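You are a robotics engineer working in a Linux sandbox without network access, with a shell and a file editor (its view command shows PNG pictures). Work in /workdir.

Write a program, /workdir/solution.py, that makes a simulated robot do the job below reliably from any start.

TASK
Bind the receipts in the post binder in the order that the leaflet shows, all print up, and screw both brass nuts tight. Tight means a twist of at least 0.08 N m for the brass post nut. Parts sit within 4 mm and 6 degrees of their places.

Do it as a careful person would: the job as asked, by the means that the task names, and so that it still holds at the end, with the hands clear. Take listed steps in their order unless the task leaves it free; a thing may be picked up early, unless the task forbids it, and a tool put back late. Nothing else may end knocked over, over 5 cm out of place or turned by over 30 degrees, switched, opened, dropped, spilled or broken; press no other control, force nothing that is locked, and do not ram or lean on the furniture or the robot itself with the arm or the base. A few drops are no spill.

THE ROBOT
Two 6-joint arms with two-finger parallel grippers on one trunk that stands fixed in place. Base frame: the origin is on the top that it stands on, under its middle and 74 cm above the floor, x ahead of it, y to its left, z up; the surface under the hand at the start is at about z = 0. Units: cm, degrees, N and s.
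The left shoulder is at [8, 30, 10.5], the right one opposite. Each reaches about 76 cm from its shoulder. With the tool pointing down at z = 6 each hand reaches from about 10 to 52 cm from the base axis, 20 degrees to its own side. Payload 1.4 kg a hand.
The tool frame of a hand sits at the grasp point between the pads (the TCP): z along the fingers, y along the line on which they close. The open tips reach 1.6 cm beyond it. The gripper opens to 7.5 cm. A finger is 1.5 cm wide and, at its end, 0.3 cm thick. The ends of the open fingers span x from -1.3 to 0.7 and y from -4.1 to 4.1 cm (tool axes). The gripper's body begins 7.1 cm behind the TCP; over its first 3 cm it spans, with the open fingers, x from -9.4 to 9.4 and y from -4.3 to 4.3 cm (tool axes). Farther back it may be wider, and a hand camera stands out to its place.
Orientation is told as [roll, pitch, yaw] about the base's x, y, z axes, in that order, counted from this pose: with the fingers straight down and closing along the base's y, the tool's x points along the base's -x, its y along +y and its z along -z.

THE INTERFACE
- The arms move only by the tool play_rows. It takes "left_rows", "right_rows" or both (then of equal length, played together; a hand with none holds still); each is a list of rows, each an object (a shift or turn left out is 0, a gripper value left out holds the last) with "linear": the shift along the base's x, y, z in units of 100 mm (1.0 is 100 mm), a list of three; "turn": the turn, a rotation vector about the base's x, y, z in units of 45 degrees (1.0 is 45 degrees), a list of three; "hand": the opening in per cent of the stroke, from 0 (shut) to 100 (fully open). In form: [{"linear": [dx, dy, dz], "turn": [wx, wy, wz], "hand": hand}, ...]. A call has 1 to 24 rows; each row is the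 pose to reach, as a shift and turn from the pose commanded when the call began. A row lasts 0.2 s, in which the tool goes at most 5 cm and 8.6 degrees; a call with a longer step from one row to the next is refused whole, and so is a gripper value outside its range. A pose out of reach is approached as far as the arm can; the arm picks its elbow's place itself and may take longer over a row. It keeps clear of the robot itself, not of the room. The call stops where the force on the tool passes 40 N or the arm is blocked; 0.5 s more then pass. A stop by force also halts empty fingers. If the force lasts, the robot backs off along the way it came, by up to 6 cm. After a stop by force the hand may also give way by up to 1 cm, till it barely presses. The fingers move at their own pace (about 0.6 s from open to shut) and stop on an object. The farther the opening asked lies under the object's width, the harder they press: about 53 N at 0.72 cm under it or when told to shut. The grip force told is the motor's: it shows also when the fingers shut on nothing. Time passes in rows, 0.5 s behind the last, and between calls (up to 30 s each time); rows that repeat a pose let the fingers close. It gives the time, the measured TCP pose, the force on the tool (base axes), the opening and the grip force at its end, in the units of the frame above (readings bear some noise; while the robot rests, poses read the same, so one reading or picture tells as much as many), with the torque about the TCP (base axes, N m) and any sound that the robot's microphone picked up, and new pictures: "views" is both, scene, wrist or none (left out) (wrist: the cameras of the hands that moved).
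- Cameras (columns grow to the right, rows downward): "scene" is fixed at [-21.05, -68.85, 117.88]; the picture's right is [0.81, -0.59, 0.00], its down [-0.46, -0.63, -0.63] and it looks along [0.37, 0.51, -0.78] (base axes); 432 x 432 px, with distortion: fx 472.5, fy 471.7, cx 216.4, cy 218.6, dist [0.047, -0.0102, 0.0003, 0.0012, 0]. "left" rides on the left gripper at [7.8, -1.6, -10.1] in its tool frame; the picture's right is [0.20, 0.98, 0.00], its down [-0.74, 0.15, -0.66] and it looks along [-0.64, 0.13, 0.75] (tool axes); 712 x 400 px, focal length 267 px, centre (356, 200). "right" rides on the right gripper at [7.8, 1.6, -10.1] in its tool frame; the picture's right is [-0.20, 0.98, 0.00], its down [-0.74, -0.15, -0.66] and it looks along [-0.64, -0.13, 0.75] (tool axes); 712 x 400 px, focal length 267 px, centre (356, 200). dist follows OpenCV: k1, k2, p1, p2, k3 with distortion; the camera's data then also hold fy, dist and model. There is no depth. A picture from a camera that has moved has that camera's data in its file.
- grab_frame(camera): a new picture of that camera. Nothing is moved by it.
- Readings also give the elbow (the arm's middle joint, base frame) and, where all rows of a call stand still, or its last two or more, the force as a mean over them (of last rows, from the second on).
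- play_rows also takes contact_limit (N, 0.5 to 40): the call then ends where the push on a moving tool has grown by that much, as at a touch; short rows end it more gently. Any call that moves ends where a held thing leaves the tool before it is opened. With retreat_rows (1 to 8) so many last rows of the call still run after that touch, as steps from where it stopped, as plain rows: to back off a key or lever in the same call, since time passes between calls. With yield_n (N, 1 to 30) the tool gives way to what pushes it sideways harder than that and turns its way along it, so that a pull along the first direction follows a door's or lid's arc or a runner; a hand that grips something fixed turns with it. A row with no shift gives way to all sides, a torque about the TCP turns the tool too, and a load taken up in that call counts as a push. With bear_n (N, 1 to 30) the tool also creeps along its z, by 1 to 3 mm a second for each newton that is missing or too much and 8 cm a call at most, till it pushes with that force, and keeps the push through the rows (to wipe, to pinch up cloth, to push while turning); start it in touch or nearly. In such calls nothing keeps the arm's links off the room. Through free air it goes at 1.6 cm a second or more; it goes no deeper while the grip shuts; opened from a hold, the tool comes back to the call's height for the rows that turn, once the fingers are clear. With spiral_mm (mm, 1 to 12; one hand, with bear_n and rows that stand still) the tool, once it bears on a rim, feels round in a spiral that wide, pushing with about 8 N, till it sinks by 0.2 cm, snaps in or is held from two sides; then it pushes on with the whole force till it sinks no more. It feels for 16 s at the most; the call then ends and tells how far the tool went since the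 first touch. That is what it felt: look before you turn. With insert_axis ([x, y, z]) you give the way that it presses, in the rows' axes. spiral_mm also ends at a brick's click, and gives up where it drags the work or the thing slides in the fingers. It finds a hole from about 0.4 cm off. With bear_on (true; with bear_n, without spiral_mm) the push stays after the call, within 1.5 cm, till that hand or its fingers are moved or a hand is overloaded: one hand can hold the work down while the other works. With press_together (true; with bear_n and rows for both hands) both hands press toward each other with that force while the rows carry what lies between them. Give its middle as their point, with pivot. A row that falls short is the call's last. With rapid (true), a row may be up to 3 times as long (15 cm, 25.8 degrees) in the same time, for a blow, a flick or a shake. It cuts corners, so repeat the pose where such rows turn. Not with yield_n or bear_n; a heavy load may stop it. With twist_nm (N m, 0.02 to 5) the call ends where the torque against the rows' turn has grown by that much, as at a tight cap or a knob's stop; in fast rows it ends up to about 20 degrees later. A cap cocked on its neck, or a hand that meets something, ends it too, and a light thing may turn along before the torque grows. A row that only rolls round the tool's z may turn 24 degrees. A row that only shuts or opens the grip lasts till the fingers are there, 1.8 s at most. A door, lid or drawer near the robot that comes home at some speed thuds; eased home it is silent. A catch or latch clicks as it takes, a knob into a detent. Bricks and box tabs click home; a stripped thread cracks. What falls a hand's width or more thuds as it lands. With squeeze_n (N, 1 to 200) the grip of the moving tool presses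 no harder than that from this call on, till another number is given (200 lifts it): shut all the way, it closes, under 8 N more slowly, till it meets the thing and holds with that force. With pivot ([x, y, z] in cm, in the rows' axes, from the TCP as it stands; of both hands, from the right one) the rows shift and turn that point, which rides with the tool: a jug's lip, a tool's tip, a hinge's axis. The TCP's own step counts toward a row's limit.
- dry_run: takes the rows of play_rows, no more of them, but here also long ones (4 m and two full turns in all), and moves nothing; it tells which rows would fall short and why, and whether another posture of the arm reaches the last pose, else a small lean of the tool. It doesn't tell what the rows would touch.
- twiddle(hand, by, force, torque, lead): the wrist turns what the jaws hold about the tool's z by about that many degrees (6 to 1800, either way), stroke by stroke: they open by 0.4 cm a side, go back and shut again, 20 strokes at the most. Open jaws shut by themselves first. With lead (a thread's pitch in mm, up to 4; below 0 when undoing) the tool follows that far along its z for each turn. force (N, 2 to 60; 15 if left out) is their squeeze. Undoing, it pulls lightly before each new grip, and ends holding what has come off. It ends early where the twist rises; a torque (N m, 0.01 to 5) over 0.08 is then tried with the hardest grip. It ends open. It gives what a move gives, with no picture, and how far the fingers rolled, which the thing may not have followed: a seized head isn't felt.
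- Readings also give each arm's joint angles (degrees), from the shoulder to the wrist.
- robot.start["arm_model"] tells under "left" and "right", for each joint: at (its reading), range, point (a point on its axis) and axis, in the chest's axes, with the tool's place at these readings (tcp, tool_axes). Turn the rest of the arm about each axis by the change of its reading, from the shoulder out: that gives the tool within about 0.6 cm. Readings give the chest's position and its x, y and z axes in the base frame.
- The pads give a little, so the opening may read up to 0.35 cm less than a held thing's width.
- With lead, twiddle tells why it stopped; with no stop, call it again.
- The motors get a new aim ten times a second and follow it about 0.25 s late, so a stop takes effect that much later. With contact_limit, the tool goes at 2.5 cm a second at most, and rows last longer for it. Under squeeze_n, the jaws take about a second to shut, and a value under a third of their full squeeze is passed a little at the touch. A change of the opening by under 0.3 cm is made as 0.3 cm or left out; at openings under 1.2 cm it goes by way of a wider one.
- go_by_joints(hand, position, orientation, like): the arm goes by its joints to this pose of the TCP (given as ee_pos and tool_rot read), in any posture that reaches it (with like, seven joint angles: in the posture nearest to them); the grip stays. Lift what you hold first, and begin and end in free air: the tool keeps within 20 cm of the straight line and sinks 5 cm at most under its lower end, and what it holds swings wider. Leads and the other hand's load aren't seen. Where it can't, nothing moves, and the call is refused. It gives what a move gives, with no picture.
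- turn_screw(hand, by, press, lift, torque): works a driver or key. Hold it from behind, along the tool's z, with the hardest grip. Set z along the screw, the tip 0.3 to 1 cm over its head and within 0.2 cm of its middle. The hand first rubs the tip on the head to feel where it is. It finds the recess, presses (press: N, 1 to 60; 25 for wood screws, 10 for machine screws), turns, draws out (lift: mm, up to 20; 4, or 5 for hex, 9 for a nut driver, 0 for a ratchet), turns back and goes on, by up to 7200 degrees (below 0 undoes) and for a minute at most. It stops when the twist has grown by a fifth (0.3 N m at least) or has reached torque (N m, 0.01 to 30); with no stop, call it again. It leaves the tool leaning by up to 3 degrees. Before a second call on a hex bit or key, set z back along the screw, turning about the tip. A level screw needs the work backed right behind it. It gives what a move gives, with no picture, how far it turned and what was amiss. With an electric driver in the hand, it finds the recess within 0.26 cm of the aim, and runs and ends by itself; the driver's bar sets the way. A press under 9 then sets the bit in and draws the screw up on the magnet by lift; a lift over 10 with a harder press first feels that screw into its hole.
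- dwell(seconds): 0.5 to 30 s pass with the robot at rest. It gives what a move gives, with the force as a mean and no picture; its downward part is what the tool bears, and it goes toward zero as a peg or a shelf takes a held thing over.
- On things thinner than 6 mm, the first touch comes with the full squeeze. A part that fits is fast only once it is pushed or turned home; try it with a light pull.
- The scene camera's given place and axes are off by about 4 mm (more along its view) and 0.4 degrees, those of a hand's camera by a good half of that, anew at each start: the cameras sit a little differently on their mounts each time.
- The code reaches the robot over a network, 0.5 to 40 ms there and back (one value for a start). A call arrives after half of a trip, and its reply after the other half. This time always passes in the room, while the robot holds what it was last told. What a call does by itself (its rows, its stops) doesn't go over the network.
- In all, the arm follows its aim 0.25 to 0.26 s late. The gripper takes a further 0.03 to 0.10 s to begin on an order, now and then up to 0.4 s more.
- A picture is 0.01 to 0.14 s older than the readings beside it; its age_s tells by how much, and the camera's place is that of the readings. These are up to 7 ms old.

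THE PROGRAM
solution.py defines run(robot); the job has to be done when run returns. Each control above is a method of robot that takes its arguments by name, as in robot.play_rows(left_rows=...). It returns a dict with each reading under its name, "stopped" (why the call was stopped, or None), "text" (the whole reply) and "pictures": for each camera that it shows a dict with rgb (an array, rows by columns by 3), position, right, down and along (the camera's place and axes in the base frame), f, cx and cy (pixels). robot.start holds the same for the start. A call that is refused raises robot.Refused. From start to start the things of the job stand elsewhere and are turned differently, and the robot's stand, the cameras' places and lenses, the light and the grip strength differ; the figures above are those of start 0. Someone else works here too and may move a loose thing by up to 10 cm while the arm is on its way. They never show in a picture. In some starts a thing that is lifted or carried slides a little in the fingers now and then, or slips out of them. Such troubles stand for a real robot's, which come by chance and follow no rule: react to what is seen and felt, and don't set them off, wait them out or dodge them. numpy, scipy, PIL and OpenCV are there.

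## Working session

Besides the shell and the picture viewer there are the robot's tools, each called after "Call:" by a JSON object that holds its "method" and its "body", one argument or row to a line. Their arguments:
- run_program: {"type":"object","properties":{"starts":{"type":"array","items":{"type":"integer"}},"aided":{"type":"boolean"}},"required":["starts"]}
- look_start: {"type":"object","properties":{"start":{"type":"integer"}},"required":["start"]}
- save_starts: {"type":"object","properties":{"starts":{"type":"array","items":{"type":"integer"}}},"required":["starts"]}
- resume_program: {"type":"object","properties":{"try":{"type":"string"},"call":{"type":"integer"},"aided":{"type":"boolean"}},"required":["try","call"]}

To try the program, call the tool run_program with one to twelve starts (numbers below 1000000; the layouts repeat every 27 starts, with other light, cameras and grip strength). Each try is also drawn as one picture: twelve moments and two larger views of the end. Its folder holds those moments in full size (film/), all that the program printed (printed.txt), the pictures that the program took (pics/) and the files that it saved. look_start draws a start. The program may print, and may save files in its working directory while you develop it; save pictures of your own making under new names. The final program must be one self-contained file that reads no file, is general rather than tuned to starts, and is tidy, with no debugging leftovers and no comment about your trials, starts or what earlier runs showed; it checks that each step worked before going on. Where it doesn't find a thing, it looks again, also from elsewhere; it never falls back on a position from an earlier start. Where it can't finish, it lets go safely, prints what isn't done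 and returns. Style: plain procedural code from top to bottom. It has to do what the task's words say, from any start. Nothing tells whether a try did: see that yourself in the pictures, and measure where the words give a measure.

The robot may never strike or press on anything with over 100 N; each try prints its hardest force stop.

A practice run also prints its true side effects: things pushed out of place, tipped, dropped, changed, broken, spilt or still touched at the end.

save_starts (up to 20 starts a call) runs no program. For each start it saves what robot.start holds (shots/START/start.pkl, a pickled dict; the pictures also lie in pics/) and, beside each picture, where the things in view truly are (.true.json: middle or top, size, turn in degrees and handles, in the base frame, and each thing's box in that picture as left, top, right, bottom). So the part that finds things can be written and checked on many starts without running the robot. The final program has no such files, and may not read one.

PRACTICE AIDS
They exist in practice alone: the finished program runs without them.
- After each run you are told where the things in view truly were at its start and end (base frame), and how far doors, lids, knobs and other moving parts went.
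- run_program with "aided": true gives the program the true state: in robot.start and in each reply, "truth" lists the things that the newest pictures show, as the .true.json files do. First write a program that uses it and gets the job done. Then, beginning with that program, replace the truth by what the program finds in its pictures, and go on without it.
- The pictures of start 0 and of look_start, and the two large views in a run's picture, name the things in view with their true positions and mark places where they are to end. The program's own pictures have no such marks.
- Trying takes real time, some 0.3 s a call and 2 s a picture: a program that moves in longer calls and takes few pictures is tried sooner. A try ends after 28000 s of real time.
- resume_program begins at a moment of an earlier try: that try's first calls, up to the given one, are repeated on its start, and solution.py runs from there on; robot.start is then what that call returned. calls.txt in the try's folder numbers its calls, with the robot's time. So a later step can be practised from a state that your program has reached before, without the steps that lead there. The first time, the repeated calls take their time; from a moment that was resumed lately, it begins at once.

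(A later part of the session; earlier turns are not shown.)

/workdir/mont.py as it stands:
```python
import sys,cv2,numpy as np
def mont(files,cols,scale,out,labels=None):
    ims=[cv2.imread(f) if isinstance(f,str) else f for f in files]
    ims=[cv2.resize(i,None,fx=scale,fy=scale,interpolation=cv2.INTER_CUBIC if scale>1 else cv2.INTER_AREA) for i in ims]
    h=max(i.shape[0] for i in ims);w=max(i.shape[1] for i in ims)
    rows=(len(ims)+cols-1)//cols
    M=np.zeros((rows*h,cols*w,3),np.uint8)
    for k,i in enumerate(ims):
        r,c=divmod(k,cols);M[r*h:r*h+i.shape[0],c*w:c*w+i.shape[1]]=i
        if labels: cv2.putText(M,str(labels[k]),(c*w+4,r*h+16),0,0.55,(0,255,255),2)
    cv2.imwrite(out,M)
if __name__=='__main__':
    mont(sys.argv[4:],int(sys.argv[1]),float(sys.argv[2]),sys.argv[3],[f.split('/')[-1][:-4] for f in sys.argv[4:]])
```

View /workdir/v/a.png

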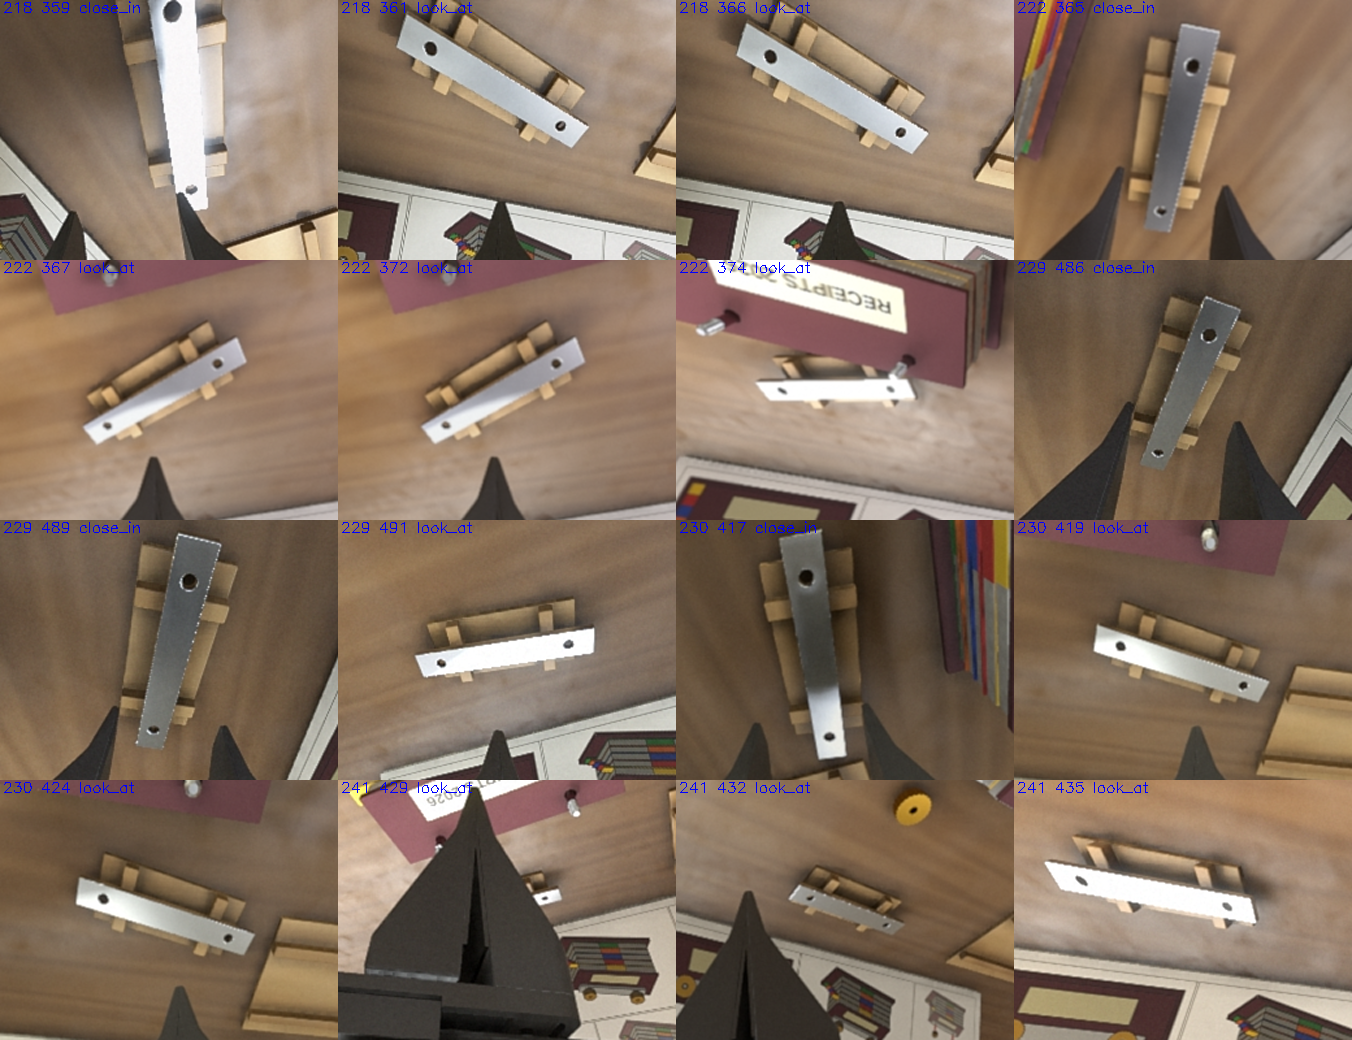

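```bash
cd /workdir && wc -l src/*.py && cat why.py | head -60 && cat dv.py | head -60
```

```text
  257 src/a_core.py
  405 src/b_vision.py
  149 src/c_find.py
  330 src/d_plan.py
  619 src/e_task.py
 1760 total
from dv import *
from lay import nm
# why.py RUN kind n n n : candidates and fit quality
run,kind=sys.argv[1:3];ns=[int(x) for x in sys.argv[3:]];ims=[]
for v in views_of(run,lambda e:e['n'] in ns):
    sh=S.SHAPES[kind];mid=v['pose'][:3,3]+22*v['pose'][:3,2];im=v['raw'][...,::-1].copy()
    for g in S.candidates(v,sh,S.lying_heights(kind)[0],mid,26,5):
        g=g[0] if isinstance(g,tuple) else g
        f=S.fit(v,sh,g,{"nut": [1, 1, 0.2, 1, 1, 0.1], "strip": [1, 1, 0.7, 1, 3, 5]}.get(kind,[1,1,1,4,4,5]));o=S.turned_round(sh,f['pose'])
        col=(S.shows_colour(v,sh,g),S.shows_colour(v,sh,f['pose'])) if sh['colour'] in S.HUES else ''
        print(v['log']['n'],g[:3,3],round(S.yaw_of(g)),'->',f['pose'][:3,3],S.turn_of(f['pose']),'ag %.2f seen %.2f marks %.2f %.2f'%(f['agree'],f['seen'],S.marks(v,kind,f['pose']),S.marks(v,kind,o)),col,S.spot(v,v['hue'],f['pose'],(0,-2,0),.3))
        draw(im,v,sh,f['pose'])
    ims.append(im)
mont(ims,2,1,'v/a.png')
import importlib.util,pickle,sys,glob,json,numpy as np,cv2,types,time,os
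np.set_printoptions(precision=2,suppress=True,linewidth=200)
S=types.ModuleType('S')
exec(compile(''.join(open(f).read() for f in sorted(glob.glob('/workdir/src/[a-y]_*.py'))),'sol','exec'),S.__dict__)
S.note=lambda *a:None
from mont import mont
def dots(im,view,P,col=(255,255,0),sc=1,o=(0,0)):
    for u in S.pixels(view,P):
        if abs(u).max()<2000: cv2.circle(im,tuple(np.int32(((u-o+.5)*sc-.5)*8)),5,col,-1,cv2.LINE_AA,3)
def draw(im,view,shape,pose,col=(255,255,0),sc=1,o=(0,0)):
    p,_=S.outline(shape,S.carry(S.inverse(pose),view['pose'][:3,3]),'both')
    if len(shape['holes']): p=np.vstack([p,S.hole_rims(shape)[0]])
    dots(im,view,S.carry(pose,p),col,sc,o)
def bgr(view): return np.uint8(np.clip(view['rgb'][...,::-1],0,255)).copy()
def crop(v,x0,y0,x1,y1,sc): return cv2.resize(v['raw'][y0:y1,x0:x1,::-1],None,fx=sc,fy=sc,interpolation=cv2.INTER_CUBIC)
def views_of(run,want=lambda e:True):
    d=glob.glob(f'/workdir/runs/{run}*')[0]
    L=pickle.load(open(d+'/log.pkl','rb'))
    fs=sorted((f for f in glob.glob(d+'/pics/*.png') if not os.path.basename(f).startswith('000')),key=lambda f:int(os.path.basename(f).split('_')[0]))
    S.start_arms(types.SimpleNamespace(start=pickle.load(open('/workdir/shots/0/start.pkl','rb'))))
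    for e,f in zip(L,fs[len(fs)-len(L):] if len(fs)>=len(L) and len(L)%10 else fs):
        if not want(e): continue
        a=S.arms[e['hand']];a.update({k:e[k] for k in('q','offset','doubt','width','holds','grasped')})
        a['mount']=e.get('mount',a['mount']);S.things.clear();S.things.update(e['things']);S.bound[:]=e['bound']
        pic=json.load(open(f[:-4]+'.json'));pic['rgb']=cv2.imread(f)[...,::-1]
        v=S.make_view(e['hand'],pic);v['log']=e;v['raw']=pic['rgb'];v['file']=f
        yield v
```

```bash
cd /workdir && cat src/b_vision.py
```

```text
# ---------------------------------------------------------------- the things

ORDER = ["green", "orange", "blue", "red", "yellow"]  # from the bottom up, each card under its bundle
REST_TOP = 1.3
POST_TOP = 8.3
LEAFLET_FOOT, LEAFLET_HALF = 54.0, 21.0  # the leaflet stands behind the binder and leans away from it
SILL = 67.5  # the wrist has to stay short of the window sill behind the leaflet
RIGHT_END, LEFT_END = -54.0, 50.0  # this job's part of the table, counted from the binder
POSTS = np.array([[-4.0, 1.7, 0.0], [4.0, 1.7, 0.0]])

# A thing's frame lies on its top face, midway between its holes, with x along it.
# Depth is how far the fingertips reach below that face; spins are the turns that leave the thing alike.
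SHAPES = {
    "board": dict(size=(15.6, 6.8, 0.7), colour="maroon", holes=[], middle=0.7),
    "bundle": dict(size=(13.0, 5.6, 0.9), colour="paper", holes=POSTS, depth=0.7),
    "cover": dict(size=(13.6, 5.6, 0.5), colour="maroon", holes=POSTS, depth=0.55, label=(8.0, 2.2, -1.0)),
    "strip": dict(size=(11.0, 1.6, 0.5), colour="steel", holes=POSTS * [1, 0, 0], depth=0.65, spins=(0, 180)),
    "nut": dict(size=(2.15, 2.15, 1.3), colour="brass", holes=[], depth=0.75, side=0.9, spins=range(0, 360, 20)),
}
for number, colour in enumerate(ORDER):
    SHAPES[colour + " card"] = dict(size=(13.0, 5.6, 0.2), colour=colour, holes=POSTS, depth=0.55, tab=2.2 - 1.1 * number)
for shape in SHAPES.values():
    shape.setdefault("middle", 0.0)
    shape.setdefault("spins", (0,))

# Colours as log(red / green), log(blue / green): the full shade first, then those that it takes on in glare.
WOOD = np.array([0.23, -0.24])
HUES = dict(paper=[(0.02, -0.03)], red=[(0.92, -0.05), (0.7, -0.03)], orange=[(0.56, -0.66), (0.34, -0.48)],
            yellow=[(0.15, -0.92), (0.04, -0.52), (0.02, -0.3)], green=[(-0.6, -0.58)], blue=[(-0.3, 0.6), (-0.18, 0.38)],
            maroon=[(0.4, 0.04)])
BAND_HUES = dict(red=-3, orange=-44, yellow=-85, green=-136, blue=116)  # the bands' colours as angles in that plane
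METALS = dict(steel=[(0.01, -0.02)], brass=[(0.25, -0.85)])
# Which edges to seek, at first and at last, on things whose sides may or may not look like their faces.
EDGE_STYLES = dict(maroon=[("body", "body"), ("face", "both")], steel=[("body", "body"), ("face", "body")],
                   paper=[("face", "both"), ("body", "both")], brass=[("face", "both"), ("body", "both")])

# The outlines of the two fingers in the right hand's picture, shut and open.
FINGER_OUTLINES = np.array([
    [[(349, 163), (355, 180), (366, 317), (486, 313), (503, 350), (503, 400), (263, 400), (263, 354), (284, 283)],
     [(277, 175), (288, 193), (298, 327), (342, 327), (355, 360), (355, 400), (139, 400), (139, 364), (178, 293)]],
    [[(356, 163), (369, 200), (432, 282), (438, 312), (440, 366), (440, 400), (380, 400), (379, 340), (356, 175)],
     [(431, 148), (463, 182), (577, 265), (598, 293), (548, 366), (555, 400), (466, 400), (464, 340), (428, 160)]]])
# The ends of straight stretches of the open fingers' edges, in the frame of the right hand's camera.
FINGER_EDGES = np.array([
    [(-3.58, -0.63, 14.85), (-2.94, 4.45, 13.83)], [(-3.99, 0.45, 10.57), (-3.9, -1.12, 13.16)], [(-4.76, 2.33, 7.78), (-4.09, 0.67, 10.22)],
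    [(4.28, 3.69, 11.65), (3.77, -1.9, 13.81)], [(3.67, -2.42, 12.32), (3.78, -0.82, 9.61)], [(3.9, -0.5, 8.98), (4.64, 1.01, 6.34)]])


# ---------------------------------------------------------------- seeing

def clear_of_fingers(hand, width):
    covered = np.zeros((400, 712), np.uint8)
    for shut, wide in FINGER_OUTLINES:
        cv2.fillPoly(covered, [np.int32(shut + (wide - shut) * width / 7.5)], 1)
    cv2.fillPoly(covered, [np.int32([(195, 374), (500, 349), (520, 400), (195, 400)])], 1)
    covered = cv2.dilate(covered, cv2.getStructuringElement(cv2.MORPH_ELLIPSE, (15, 15)))
    covered[:3] = covered[-3:] = covered[:, :3] = covered[:, -3:] = 1
    return np.float32(1 - (covered if hand == "right" else covered[:, ::-1]))


def make_view(hand, picture):
    """A picture with its camera's pose, its colours freed of the cast that the table shows, and its light set against the table's."""
    arm = arms[hand]
    pose, centre = tool_pose(hand) @ arm["mount"], np.array([picture["cx"], picture["cy"]])
    smooth = cv2.GaussianBlur(np.float32(picture["rgb"]), (0, 0), 0.6)
    logs = np.log(smooth + 10)
    hue = logs[..., [0, 2]] - logs[..., [1]]
    overexposed = np.clip((smooth[..., 0] - 243) / 8, 0, 1) * np.clip((0.8 - smooth[..., 2] / smooth[..., 0]) / 0.1, 0, 1)
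    hue[..., 0] += overexposed * np.clip((245 - smooth[..., 1]) / 150, 0, 0.25)
    wooden = np.linalg.norm(hue - WOOD, axis=2)[::8, ::8] < 0.15
    rays = np.dstack([*np.meshgrid(np.arange(0, 712, 8) - centre[0], np.arange(0, 400, 8) - centre[1]), np.full(wooden.shape, picture["f"])])
    ahead, _, up = np.moveaxis(rays @ pose[:3, :3].T, -1, 0)
    table = wooden & (np.abs(pose[0, 3] - pose[2, 3] * ahead / np.minimum(up, -1) - LEAFLET_FOOT / 2) < LEAFLET_FOOT / 2)
    if table.mean() > 0.1:
        arm["cast"] = np.median(hue[::8, ::8][table], axis=0) - WOOD
    wooden = np.float32(wooden) + 1e-3
    wood_light = cv2.GaussianBlur(logs[::8, ::8, 2] * wooden, (0, 0), 7) / cv2.GaussianBlur(wooden, (0, 0), 7)
    return dict(hand=hand, rgb=smooth, hue=hue - np.float32(arm["cast"]), light=logs[..., 2] - cv2.resize(wood_light, (712, 400)),
                clear=clear_of_fingers(hand, arm["width"]), q=arm["q"], pose=pose, focal=picture["f"], centre=centre)


def look(hand):
    arm = arms[hand]
    travel = np.abs(arm["q"] - arm["seen_at"]).max()
    arm["doubt"] = arm["doubt"] + np.eye(6) * (0.007 * travel) ** 2
    arm["seen_at"] = arm["q"]
    return make_view(hand, room["robot"].grab_frame(camera=hand)["pictures"][hand])


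def pixels(view, points):
    local = carry(inverse(view["pose"]), points)
    return local[..., :2] / np.maximum(local[..., 2:], 1e-3) * view["focal"] + view["centre"]


def sample(image, at):
    grid = np.float32(np.clip(at, -9, 999)).reshape(-1, at.shape[-2], 2)
    values = cv2.remap(image, grid, None, cv2.INTER_LINEAR)
    return values.reshape(at.shape[:-1] + image.shape[2:])


def likeness(view, colour):
    """For each pixel, from 0 to 1, how much more it looks like this colour than like the table."""
    if colour not in view:
        tint, likes = view["hue"] - WOOD, []
        for axis in {**HUES, **METALS}[colour] - WOOD:
            along, across = tint @ axis / (axis @ axis), np.abs(tint @ [axis[1], -axis[0]]) / (axis @ axis)
            likes.append(np.clip(1.3 * along, 0, 1) * np.clip(2 - 2.5 * across / np.maximum(along, 0.6), 0, 1))
        if colour == "paper":
            likes[0] *= np.clip(view["light"] / 0.4 + 0.2, 0, 1)
        glare = np.clip((view["light"] + tint @ [1, -1]) / 0.2 - 0.5, 0, 1)
        view[colour] = np.float32(np.maximum(likes[0], glare * np.max(likes, axis=0)))
    return view[colour]


def masks_of(shape, yaw, cell):
    """Templates of a thing's face and of the margin round it, seen from above."""
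    length, width, _ = shape["size"]
    count = int(np.hypot(length + 2, width + 2) / 2 / cell)
    steps = np.arange(-count, count + 1) * cell
    x, y = carry(turn(z=-yaw), np.dstack([*np.meshgrid(steps, steps), np.zeros((len(steps),) * 2)])).T[:2]
    x, y = x.T, y.T
    outside = np.maximum(np.abs(x) - length / 2, np.abs(y) - width / 2)
    if shape["colour"] == "brass":
        outside = np.hypot(x, y) - length / 2
    face, margin = outside < -0.1, (outside > 0.2) & (outside < 1.1)
    if shape["colour"] == "paper":
        face &= np.abs(x) > 1.8
    return np.float32(face / face.sum()), np.float32(margin / margin.sum())


def candidates(view, shape, top, middle, reach, most=4, cell=0.45):
    """Rough poses at which a thing of this shape may lie with its top at this height, the best first."""
    steps = np.arange(-reach - 8, reach + 8, cell)
    grid = np.dstack([*np.meshgrid(middle[0] + steps, middle[1] + steps), np.full((len(steps),) * 2, top)])
    at = pixels(view, grid)
    rays = grid - view["pose"][:3, 3]
    seen = sample(view["clear"], at) * (np.linalg.norm(rays[..., :2], axis=2) < -2.3 * rays[..., 2])
    seen = np.float32(seen)
    like = sample(likeness(view, shape["colour"]), at) * seen
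    if shape["colour"] == "brass":
        like = np.maximum(like, sample(np.float32(np.clip(view["light"] / 0.3 - 0.7, 0, 1)), at) * seen)
    best, best_yaw = np.zeros_like(like), np.zeros_like(like)
    for yaw in [0] if shape["colour"] == "brass" else range(0, 180, 10):
        face, margin = masks_of(shape, yaw, cell)
        face_seen, margin_seen, on_face, on_margin = (cv2.filter2D(image, -1, mask, borderType=cv2.BORDER_CONSTANT)
                                                      for image in (seen, like) for mask in (face, margin))
        contrast = on_face / (face_seen + 0.01) - 1.3 * on_margin / (margin_seen + 0.01)
        score = contrast * np.clip(face_seen / 0.7, 0, 1)
        best_yaw[score > best] = yaw
        best = np.maximum(best, score)
    best[np.abs(grid[..., :2] - middle[:2]).max(axis=2) > reach] = 0
    found = []
    while len(found) < most and best.max() > 0.25:
        peak = np.unravel_index(best.argmax(), best.shape)
        found.append(lying(*grid[peak], best_yaw[peak]) @ shift(x=-shape["middle"]))
        best[np.linalg.norm(grid - grid[peak], axis=2) < shape["size"][1] * 0.9] = 0
    return found


def circle(middle, radius, count):
    angles = np.linspace(0, 2 * np.pi, count, endpoint=False)
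    outward = np.c_[np.cos(angles), np.sin(angles), np.zeros(count)]
    return middle + radius * outward, outward


def rectangle(length, width):
    """Points along a rectangle's sides, with their outward directions."""
    xs, ys = np.arange(0.4 - length / 2, length / 2 - 0.3, 0.3), np.linspace(0.3 - width / 2, width / 2 - 0.3, int(width / 0.25))
    sides = [(x, sign * width / 2, 0, 0, sign, 0) for sign in (-1, 1) for x in xs]
    ends = [(sign * length / 2, y, 0, sign, 0, 0) for sign in (-1, 1) for y in ys]
    return np.hsplit(np.array(sides + ends), 2)


def outline(shape, eye, edges):
    """Points on a thing's edges, with their outward directions: of its "face", of its whole "body" as seen from eye, or "both"."""
    length, width, height = shape["size"]
    points, outward = circle(np.zeros(3), length / 2, 32) if shape["colour"] == "brass" else rectangle(length, width)
    under_band = (shape["colour"] == "paper") & (np.abs(points[:, 0]) < 1.9)
    at_tab = (outward[:, 0] > 0) & (np.abs(points[:, 1] - shape.get("tab", 99)) < 0.8)
    points, outward = points[~under_band & ~at_tab] + [shape["middle"], 0, 0], outward[~under_band & ~at_tab]
    faces_eye = ((eye - points) * outward).sum(axis=1) > 0
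    lower = points - [0, 0, shape.get("side", height)] * faces_eye[:, None]
    parts = [(lower if edges == "body" else points, outward)]
    if edges == "both":
        distinct = np.linalg.norm(np.cross(points - eye, lower - eye), axis=1) > 0.011 * ((points - eye) ** 2).sum(axis=1)
        parts.append((lower[distinct], outward[distinct]))
    if "label" in shape:
        border, inward = rectangle(*shape["label"][:2])
        parts.append((border + [0, shape["label"][2], 0], -inward))
    return [np.vstack(column) for column in zip(*parts)]


def hole_rims(shape):
    rims = [circle(hole, 0.33, 18) for hole in shape["holes"]]
    return np.vstack([rim[0] for rim in rims]), -np.vstack([rim[1] for rim in rims])


def find_edges(view, pose, points, outward, reach, image, signed):
    """Searches across each edge point for the step in the image: where it is, which way is across, and how strong."""
    at = pixels(view, carry(pose, points))
    sideways = np.cross(outward, np.where(np.abs(outward[:, 2:]) < 0.5, [0, 0, 1], [1, 0, 0]))
    tangent = pixels(view, carry(pose, points + 0.02 * sideways)) - at
    across = tangent[:, ::-1] * [1, -1] / (np.linalg.norm(tangent, axis=1, keepdims=True) + 1e-9)
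    across *= np.sign(((pixels(view, carry(pose, points + 0.02 * outward)) - at) * across).sum(axis=1, keepdims=True))
    window = 5 if signed else 3
    steps = np.arange(-2 * reach - window, 2 * reach + window + 1) / 2
    lines = at[:, None] + steps[None, :, None] * across[:, None]
    along = across[:, None, ::-1] * [1, -1]
    profile = np.atleast_3d(sum(sample(image, lines + k * along) for k in (-1, 0, 1)) / 3)
    sums = np.cumsum(np.pad(profile, ((0, 0), (1, 0), (0, 0))), axis=1)
    k = np.arange(window, len(steps) - window)
    fall = (sums[:, k] - sums[:, k - window] - sums[:, k + window + 1] + sums[:, k + 1]) / window
    response = fall[..., 0] if signed else np.linalg.norm(fall, axis=2)
    peak = (response * (1 - 0.4 * (steps[k] / reach) ** 2)).argmax(axis=1)
    rows, inner = np.arange(len(at)), np.clip(peak, 1, len(k) - 2)
    before, strength, after = response[rows, inner - 1], response[rows, inner], response[rows, inner + 1]
    offset = steps[k][inner] + 0.25 * np.clip((before - after) / np.minimum(before - 2 * strength + after, -1e-6), -2, 2)
    seen = sample(view["clear"], at[None])[0] > 0.99
    return at + offset[:, None] * across, across, strength * (peak == inner) * seen, seen


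def solve(residuals, step, spread, rounds=3, scale=0.5):
    """Robust least squares in pixels, with a prior of this spread on the unknowns.  Gives them and their covariance."""
    prior = np.diag(1 / np.square(spread))
    for _ in range(rounds):
        value, jacobian = slopes(residuals, step)
        weighted = jacobian.T / (1 + (value / scale) ** 2)
        covariance = np.linalg.inv(weighted @ jacobian + prior)
        step = step - covariance @ (weighted @ value + prior @ step)
    return step, covariance


def fit_edges(view, shape, guess, spread, reaches, anchors, rough_edges, fine_edges):
    def misses(trial):
        return np.ravel([pixels(view, carry(guess @ nudge(trial), point)) - at for point, at in anchors])

    step = solve(misses, np.zeros(6), spread, scale=20)[0]
    for number, reach in enumerate([*reaches, 3, 2, 2]):
        rough = number < len(reaches)
        pose = guess @ nudge(step)
        points, outward = outline(shape, carry(inverse(pose), view["pose"][:3, 3]), rough_edges if rough else fine_edges)
        if rough:
            image, least = view["light"] if shape["colour"] == "paper" else likeness(view, shape["colour"]), 0.25
        else:
            image, least = view["rgb"], 7
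            if len(shape["holes"]):
                points, outward = (np.vstack(pair) for pair in zip((points, outward), hole_rims(shape)))
        edges, across, strength, seen = find_edges(view, pose, points, outward, reach, image, rough)
        good = strength > least

        def residuals(trial):
            gaps = ((pixels(view, carry(guess @ nudge(trial), points[good])) - edges[good]) * across[good]).sum(axis=1)
            return np.r_[gaps, np.tile(misses(trial), 6)]

        step, covariance = solve(residuals, step, spread, scale=reach / 4)
    agreeing = (np.abs(residuals(step)[:good.sum()]) < 0.9).sum()
    return dict(pose=guess @ nudge(step), covariance=covariance, agree=agreeing / max(seen.sum(), 1), seen=seen.mean())


def fit(view, shape, guess, spread, reaches=(12, 8, 5), anchors=()):
    """Fits a thing's outline, and any points whose pixels are known.  Gives its pose, how much of it agrees, and how much is in view."""
    styles = EDGE_STYLES.get(shape["colour"], [("body", "body")])
    return max((fit_edges(view, shape, guess, spread, reaches, anchors, *style) for style in styles), key=lambda found: found["agree"])


def fit_closely(view, shape, guess, spread, slides):
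    """A fit that is begun anew at several places along the thing's length, since other edges may lie close to its ends."""
    first = fit(view, shape, guess, spread)
    middle = guess @ levelled(inverse(guess) @ first["pose"], 0)
    fits = [fit(view, shape, start, spread, (4,)) for start in [guess] + [middle @ shift(x=slid) for slid in slides]]
    return max(fits + [first], key=lambda found: found["agree"])


def find_rounds(view, pose, middles, rings, slack, least=0.3):
    """Seeks a round feature, made of rings at given heights, near each of these points.  Gives those found with their pixels."""
    steps = np.arange(-12, 12.1, 0.25)
    shifts, anchors, scores = np.array([(u, v) for u in steps for v in steps]), [], []
    for middle in middles:
        at = pixels(view, carry(pose, np.vstack([circle(middle + [0, 0, z], radius, 48)[0] for z, radius in rings])))
        across = circle(np.zeros(3), 1, 360)[1][:, :2]
        border = at[(across @ at.T).argmax(axis=1)]
        lengths = np.cumsum(np.linalg.norm(border - np.roll(border, 1, axis=0), axis=1))
        even = np.linspace(lengths[0], lengths[-1], 36, endpoint=False)
        border, across = (np.stack([np.interp(even, lengths, column) for column in values.T], axis=1) for values in (border, across))
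        inside, outside, beyond = (sample(view["rgb"], shifts[:, None] + border + k * across) for k in (-1.0, 1.0, 2.4))
        contrast = np.tanh(np.linalg.norm(inside - outside, axis=2) / 70) - 0.6 * np.tanh(np.linalg.norm(outside - beyond, axis=2) / 70)
        seen = sample(view["clear"], shifts[:, None] + border)
        score = (contrast * seen).mean(axis=1) / np.maximum(seen.mean(axis=1), 0.6)
        score -= (np.linalg.norm(shifts, axis=1) * np.linalg.norm(carry(pose, middle) - view["pose"][:3, 3]) / view["focal"] / slack) ** 2
        note("stud", "", shifts[score.argmax()], score.max())
        if seen[score.argmax()].mean() > 0.6:
            scores.append(score.max())
        if score.max() > 0.28:
            anchors.append((middle, pixels(view, carry(pose, middle)) + shifts[score.argmax()]))
    return anchors if scores and np.mean(scores) > least else []


def spot(view, image, pose, middle, radius):
    """The mean of an image over a disc on a thing's face, or None if that is hidden."""
    points = np.vstack([circle(np.array(middle), radius * part, 8)[0] for part in (0.5, 1)])
    at = pixels(view, carry(pose, points))[None]
    return sample(image, at)[0].mean(axis=0) if sample(view["clear"], at).min() > 0.99 else None


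def hole_contrast(view, pose, holes):
    """How plainly holes show at those of these places that are in view."""
    contrasts = []
    for hole in holes:
        inside = spot(view, view["rgb"], pose, hole, 0.16)
        rim = sample(view["rgb"], pixels(view, carry(pose, circle(hole, 0.62, 12)[0]))[None])[0]
        if inside is not None:
            contrasts.append(np.percentile(np.linalg.norm(np.log((rim + 10) / (inside + 10)), axis=1), 25))
    return np.mean(contrasts) if contrasts else 0.0


def post_contrast(view, binder):
    """How plainly thin lines show where the posts of a board at this pose would be."""
    if "lines" not in view:
        green = np.log(view["rgb"][..., 1] + 10)
        lines = np.maximum(*(cv2.morphologyEx(green, kind, np.ones((19, 19))) for kind in (cv2.MORPH_TOPHAT, cv2.MORPH_BLACKHAT)))
        view["lines"] = cv2.dilate(lines, np.ones((11, 11)))
    at = pixels(view, carry(binder, [post + [0, 0, z] for post in POSTS for z in (4, 5, 6, 7)]))[None]
    contrasts = sample(view["lines"], at)[sample(view["clear"], at) > 0.99]
    return np.percentile(contrasts, 30) if len(contrasts) > 3 else 0.0


def shows_colour(view, shape, pose):
    """Whether a half of a thing's face is in view, and neither half has a wrong colour."""
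    length, width, _ = shape["size"]
    choices, colours = {**HUES, None: [WOOD, 0.65 * WOOD]}, []
    for sign in (-1, 1):
        points = [[sign * x * length + shape["middle"], y * width, 0] for x in (0.2, 0.33, 0.39, 0.45) for y in (-0.4, -0.15, 0.1, 0.4)]
        at = pixels(view, carry(pose, points))[None]
        hues = sample(view["hue"], at)[0][sample(view["clear"], at)[0] > 0.99]
        if len(hues) >= 3:
            colours.append(min(choices, key=lambda name: np.linalg.norm(np.median(hues, axis=0) - choices[name], axis=1).min()))
    return set(colours) == {shape["colour"]}


def bears_label(view, pose):
    """Whether a maroon face has a pale field on either side of its middle line, as the cover has and the board has not."""
    rows = [[spot(view, likeness(view, "maroon"), pose, (x, y, 0), 0.4) for x in (-2, -0.7, 0.7, 2)] for y in (-1.1, 1.1)]
    return any(sum(share is not None and share < 0.3 for share in row) >= 2 for row in rows)


def band_colour(view, pose):
    """The colour of a bundle's band, or None if it is hidden.  The yellow band may look as pale as the paper."""
    hues = [spot(view, view["hue"], pose, (0, y, 0), 0.6) for y in (-2, -1, 0, 1, 2)]
    hues = [hue for hue in hues if hue is not None]
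    if not hues:
        return None
    hue = np.median(hues, axis=0) - HUES["paper"][0]
    if np.linalg.norm(hue) < 0.15:
        return "yellow"
    return min(ORDER, key=lambda colour: abs(wrap(np.degrees(np.arctan2(hue[1], hue[0])) - BAND_HUES[colour])))


def fit_fingers(view, step):
    """How many points of the open fingers' edges agree, and the fingers' displacement before the camera, fitted from this guess."""
    darkness, mirror = -np.log(view["rgb"].max(axis=2) + 10), [-SIDE[view["hand"]], 1, 1]
    points = np.vstack([np.linspace(first, last, 12) for first, last in FINGER_EDGES]) * mirror
    outward = np.repeat([np.cross(last / last[2] - first / first[2], [0, 0, 1]) for first, last in FINGER_EDGES], 12, axis=0) * mirror
    for reach in (10, 6, 3, 2):
        edges, across, strength, _ = find_edges(view, nudge(step), points, outward, reach, darkness, True)

        def residuals(trial):
            return ((pixels(view, carry(nudge(trial), points)) - edges) * across).sum(axis=1)[strength > 0.15]

        step = solve(residuals, step, [0.15, 0.15, 0.3, 0.2, 0.2, 0.2], scale=reach / 4)[0]
    return (np.abs(residuals(step)) < 0.9).sum(), step


def learn_mount(hand, picture):
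    """Corrects the camera's place on the hand by where the open fingers show in its picture."""
    view = dict(make_view(hand, picture), pose=np.eye(4), clear=np.ones((400, 712), np.float32))
    guesses = [np.array([x, 0, z, 0, 0, 0]) for x in (0, -0.3, 0.3) for z in (0, -0.7, 0.7)]
    agreeing, step = max((fit_fingers(view, guess) for guess in guesses), key=lambda found: found[0])
    note("mount", hand, step, agreeing)
    arms[hand]["mount"] = arms[hand]["mount"] @ inverse(nudge(step))


def learn_offsets(view, found, top):
    """Corrects the arm's joint offsets by a thing that is known to lie level with its top at this height."""
    hand = view["hand"]
    arm = arms[hand]
    in_camera = inverse(view["pose"]) @ found["pose"]

    def unevenness(change):
        pose = forward(hand, view["q"] + change[:6]) @ arm["mount"] @ in_camera @ nudge(change[6:])
        return np.array([pose[2, 3] - top, np.degrees(pose[2, 0]), np.degrees(pose[2, 1])])

    error, jacobian = slopes(unevenness, np.r_[arm["offset"], np.zeros(6)])
    by_joint, by_fit = jacobian[:, :6], jacobian[:, 6:]
    noise = by_fit @ found["covariance"] @ by_fit.T + by_joint * SLACK ** 2 @ by_joint.T + np.diag([0.1, 0.3, 0.3]) ** 2
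    weight = np.linalg.inv(by_joint @ arm["doubt"] @ by_joint.T + noise)
    if error @ weight @ error > 20:
        return False
    gain = arm["doubt"] @ by_joint.T @ weight
    arm["offset"] = arm["offset"] - gain @ error
    arm["doubt"] = arm["doubt"] - gain @ by_joint @ arm["doubt"]
    view["pose"] = forward(hand, view["q"] + arm["offset"]) @ arm["mount"]
    found["pose"] = view["pose"] @ in_camera
    return True
```

```bash
cd /workdir && cat src/c_find.py
```

```text
# ---------------------------------------------------------------- finding things

STACK = [colour + kind for colour in ORDER for kind in (" card", " bundle")] + ["cover", "strip"]
NUTS = ["first nut", "second nut"]
METAL_KINDS = ("nut", "strip")

things = {}  # the poses of the loose things whose places are known, and of the board
bound = []  # the things that are on the posts, from the bottom up
tight = []  # the nuts that are screwed tight


def kind_of(name):
    return name if name in SHAPES else name.split()[-1]


def shape_of(name):
    return SHAPES[kind_of(name)]


def lying_heights(kind):
    """The heights at which a thing's top may be, the likelier first."""
    height = SHAPES[kind]["size"][2]
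    return [height] if kind in ("board", "bundle", "nut") else [height + REST_TOP, height]


def turned_round(shape, pose):
    return pose @ shift(x=shape["middle"]) @ turn(z=180) @ shift(x=-shape["middle"])


def marks(view, kind, pose):
    """How plainly the holes or posts that tell a thing's way round show at this pose."""
    if kind == "board":
        return post_contrast(view, pose)
    return hole_contrast(view, pose, [np.zeros(3)] if kind == "nut" else SHAPES[kind]["holes"])


def recognise(view, kind, guess, expected=False):
    """Fits a thing of this kind near a rough pose, or gives None.  Of a thing that is expected there, less need be in view."""
    shape = SHAPES[kind]
    painted = shape["colour"] in HUES
    if painted and not shows_colour(view, shape, guess):
        return None
    spread = {"nut": [1, 1, 0.2, 1, 1, 0.1], "strip": [1, 1, 0.7, 1, 3, 5]}.get(kind, [1, 1, 1, 4, 4, 5])
    found = fit(view, shape, guess, spread)
    other = turned_round(shape, found["pose"])
    if painted and marks(view, kind, other) > max(marks(view, kind, found["pose"]), 0.4):
        found = fit(view, shape, other, spread, (4,))
    if found["agree"] < 0.78 or found["seen"] < (0.45 if expected else 0.6) or marks(view, kind, found["pose"]) < (0.25 if expected else 0.4):
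        return None
    if kind == "board" and bears_label(view, found["pose"]):
        return None
    return found if not painted or shows_colour(view, shape, found["pose"]) else None


def in_work_area(point):
    """Whether a point lies on the part of the table that belongs to this job, in front of the leaflet."""
    if "middle" not in room:
        return 0 < point[0] < LEAFLET_FOOT - 2
    aside = point[1] - room["middle"]
    return 0 < point[0] < (LEAFLET_FOOT if abs(aside) < LEAFLET_HALF - 2 else 72) and RIGHT_END < aside < LEFT_END


def is_taken(pose, name=None):
    """Whether another thing is known to lie at this pose."""
    return any(apart(pose, place) < (2.0 if other in NUTS else 3.0) for other, place in things.items() if other != name)


def name_for(view, kind, found):
    """Which of the job's things a sighting is, or None."""
    if kind == "bundle":
        colour = band_colour(view, found["pose"])
        return colour and colour + " bundle"
    if kind == "nut":
        return None if is_taken(found["pose"]) else next((name for name in NUTS if name in missing()), None)
    return kind


def may_be(view, found, name):
    """Whether a bundle's band does not speak against this name.  In glare the orange band looks yellow."""
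    colour = band_colour(view, found["pose"])
    return colour is None or name == colour + " bundle" or (colour, name) == ("yellow", "orange bundle")


def lose(name, place):
    things.pop(name, None)
    room["lost at"][name] = place[:2, 3]


def missing():
    return [name for name in ["board"] + STACK + NUTS if name not in things and name not in bound]


def enter(name, pose):
    """Notes a thing's place, and forgets the sightings that this one shows to have been mistaken."""
    if name == "board":
        room["middle"] = pose[1, 3]
        mistaken = [other for other, place in things.items() if not in_work_area(place[:3, 3]) or apart(place, pose) < 4]
    else:
        mistaken = [other for other, place in things.items() if kind_of(other) == kind_of(name) == "bundle" and apart(place, pose) < 3]
    for other in mistaken:
        del things[other]
        room["rests"].pop(other, None)
    things[name] = pose
    if pose[2, 3] > REST_TOP and name not in room["moved"]:
        room["rests"].setdefault(name, pose)


def take_stock(view):
    """Notes where those things lie that the picture shows and whose places are not known, and where one seems to lie."""
    middle = view["pose"][:3, 3] + 22 * view["pose"][:3, 2]
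    for kind in dict.fromkeys(kind_of(name) for name in missing()):
        top = lying_heights(kind)[0]
        for guess in candidates(view, SHAPES[kind], top, middle, 26, 2 if "card" in kind else 5):
            if not in_work_area(guess[:3, 3]) or "board" in things and apart(guess, things["board"]) < 4:
                continue
            found = recognise(view, kind, guess)
            if found is None:
                if kind not in METAL_KINDS and shows_colour(view, SHAPES[kind], guess):
                    room["hints"].append((kind, guess))
                continue
            name = name_for(view, kind, found)
            if name not in missing() or name == "yellow bundle" and is_taken(found["pose"]):
                continue
            if kind not in METAL_KINDS and name not in room["moved"]:
                learn_offsets(view, found, top)
            enter(name, levelled(found["pose"], top))


def find_again(view, name, radius):
    """The pose of a thing that the picture shows near where it was last seen, or None."""
    kind, last = kind_of(name), things[name]
    top = last[2, 3]
    for guess in [last] + sorted(candidates(view, SHAPES[kind], top, last[:3, 3], radius), key=lambda pose: apart(pose, last)):
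        if kind != "nut" and abs(wrap(yaw_of(guess) - yaw_of(last))) > 90:
            guess = turned_round(SHAPES[kind], guess)
        expected = apart(guess, last) < 3.5
        found = recognise(view, kind, guess, expected)
        if found is None or is_taken(found["pose"], name):
            continue
        if kind == "bundle" and not (may_be(view, found, name) if expected else name_for(view, kind, found) == name):
            continue
        if kind == "nut":
            return levelled(found["pose"], top)
        top = min(lying_heights(kind), key=lambda height: abs(height - found["pose"][2, 3]) - 0.5 * (abs(height - top) < 0.5))
        learn_offsets(view, found, top)
        return levelled(found["pose"], found["pose"][2, 3])
    return None
```

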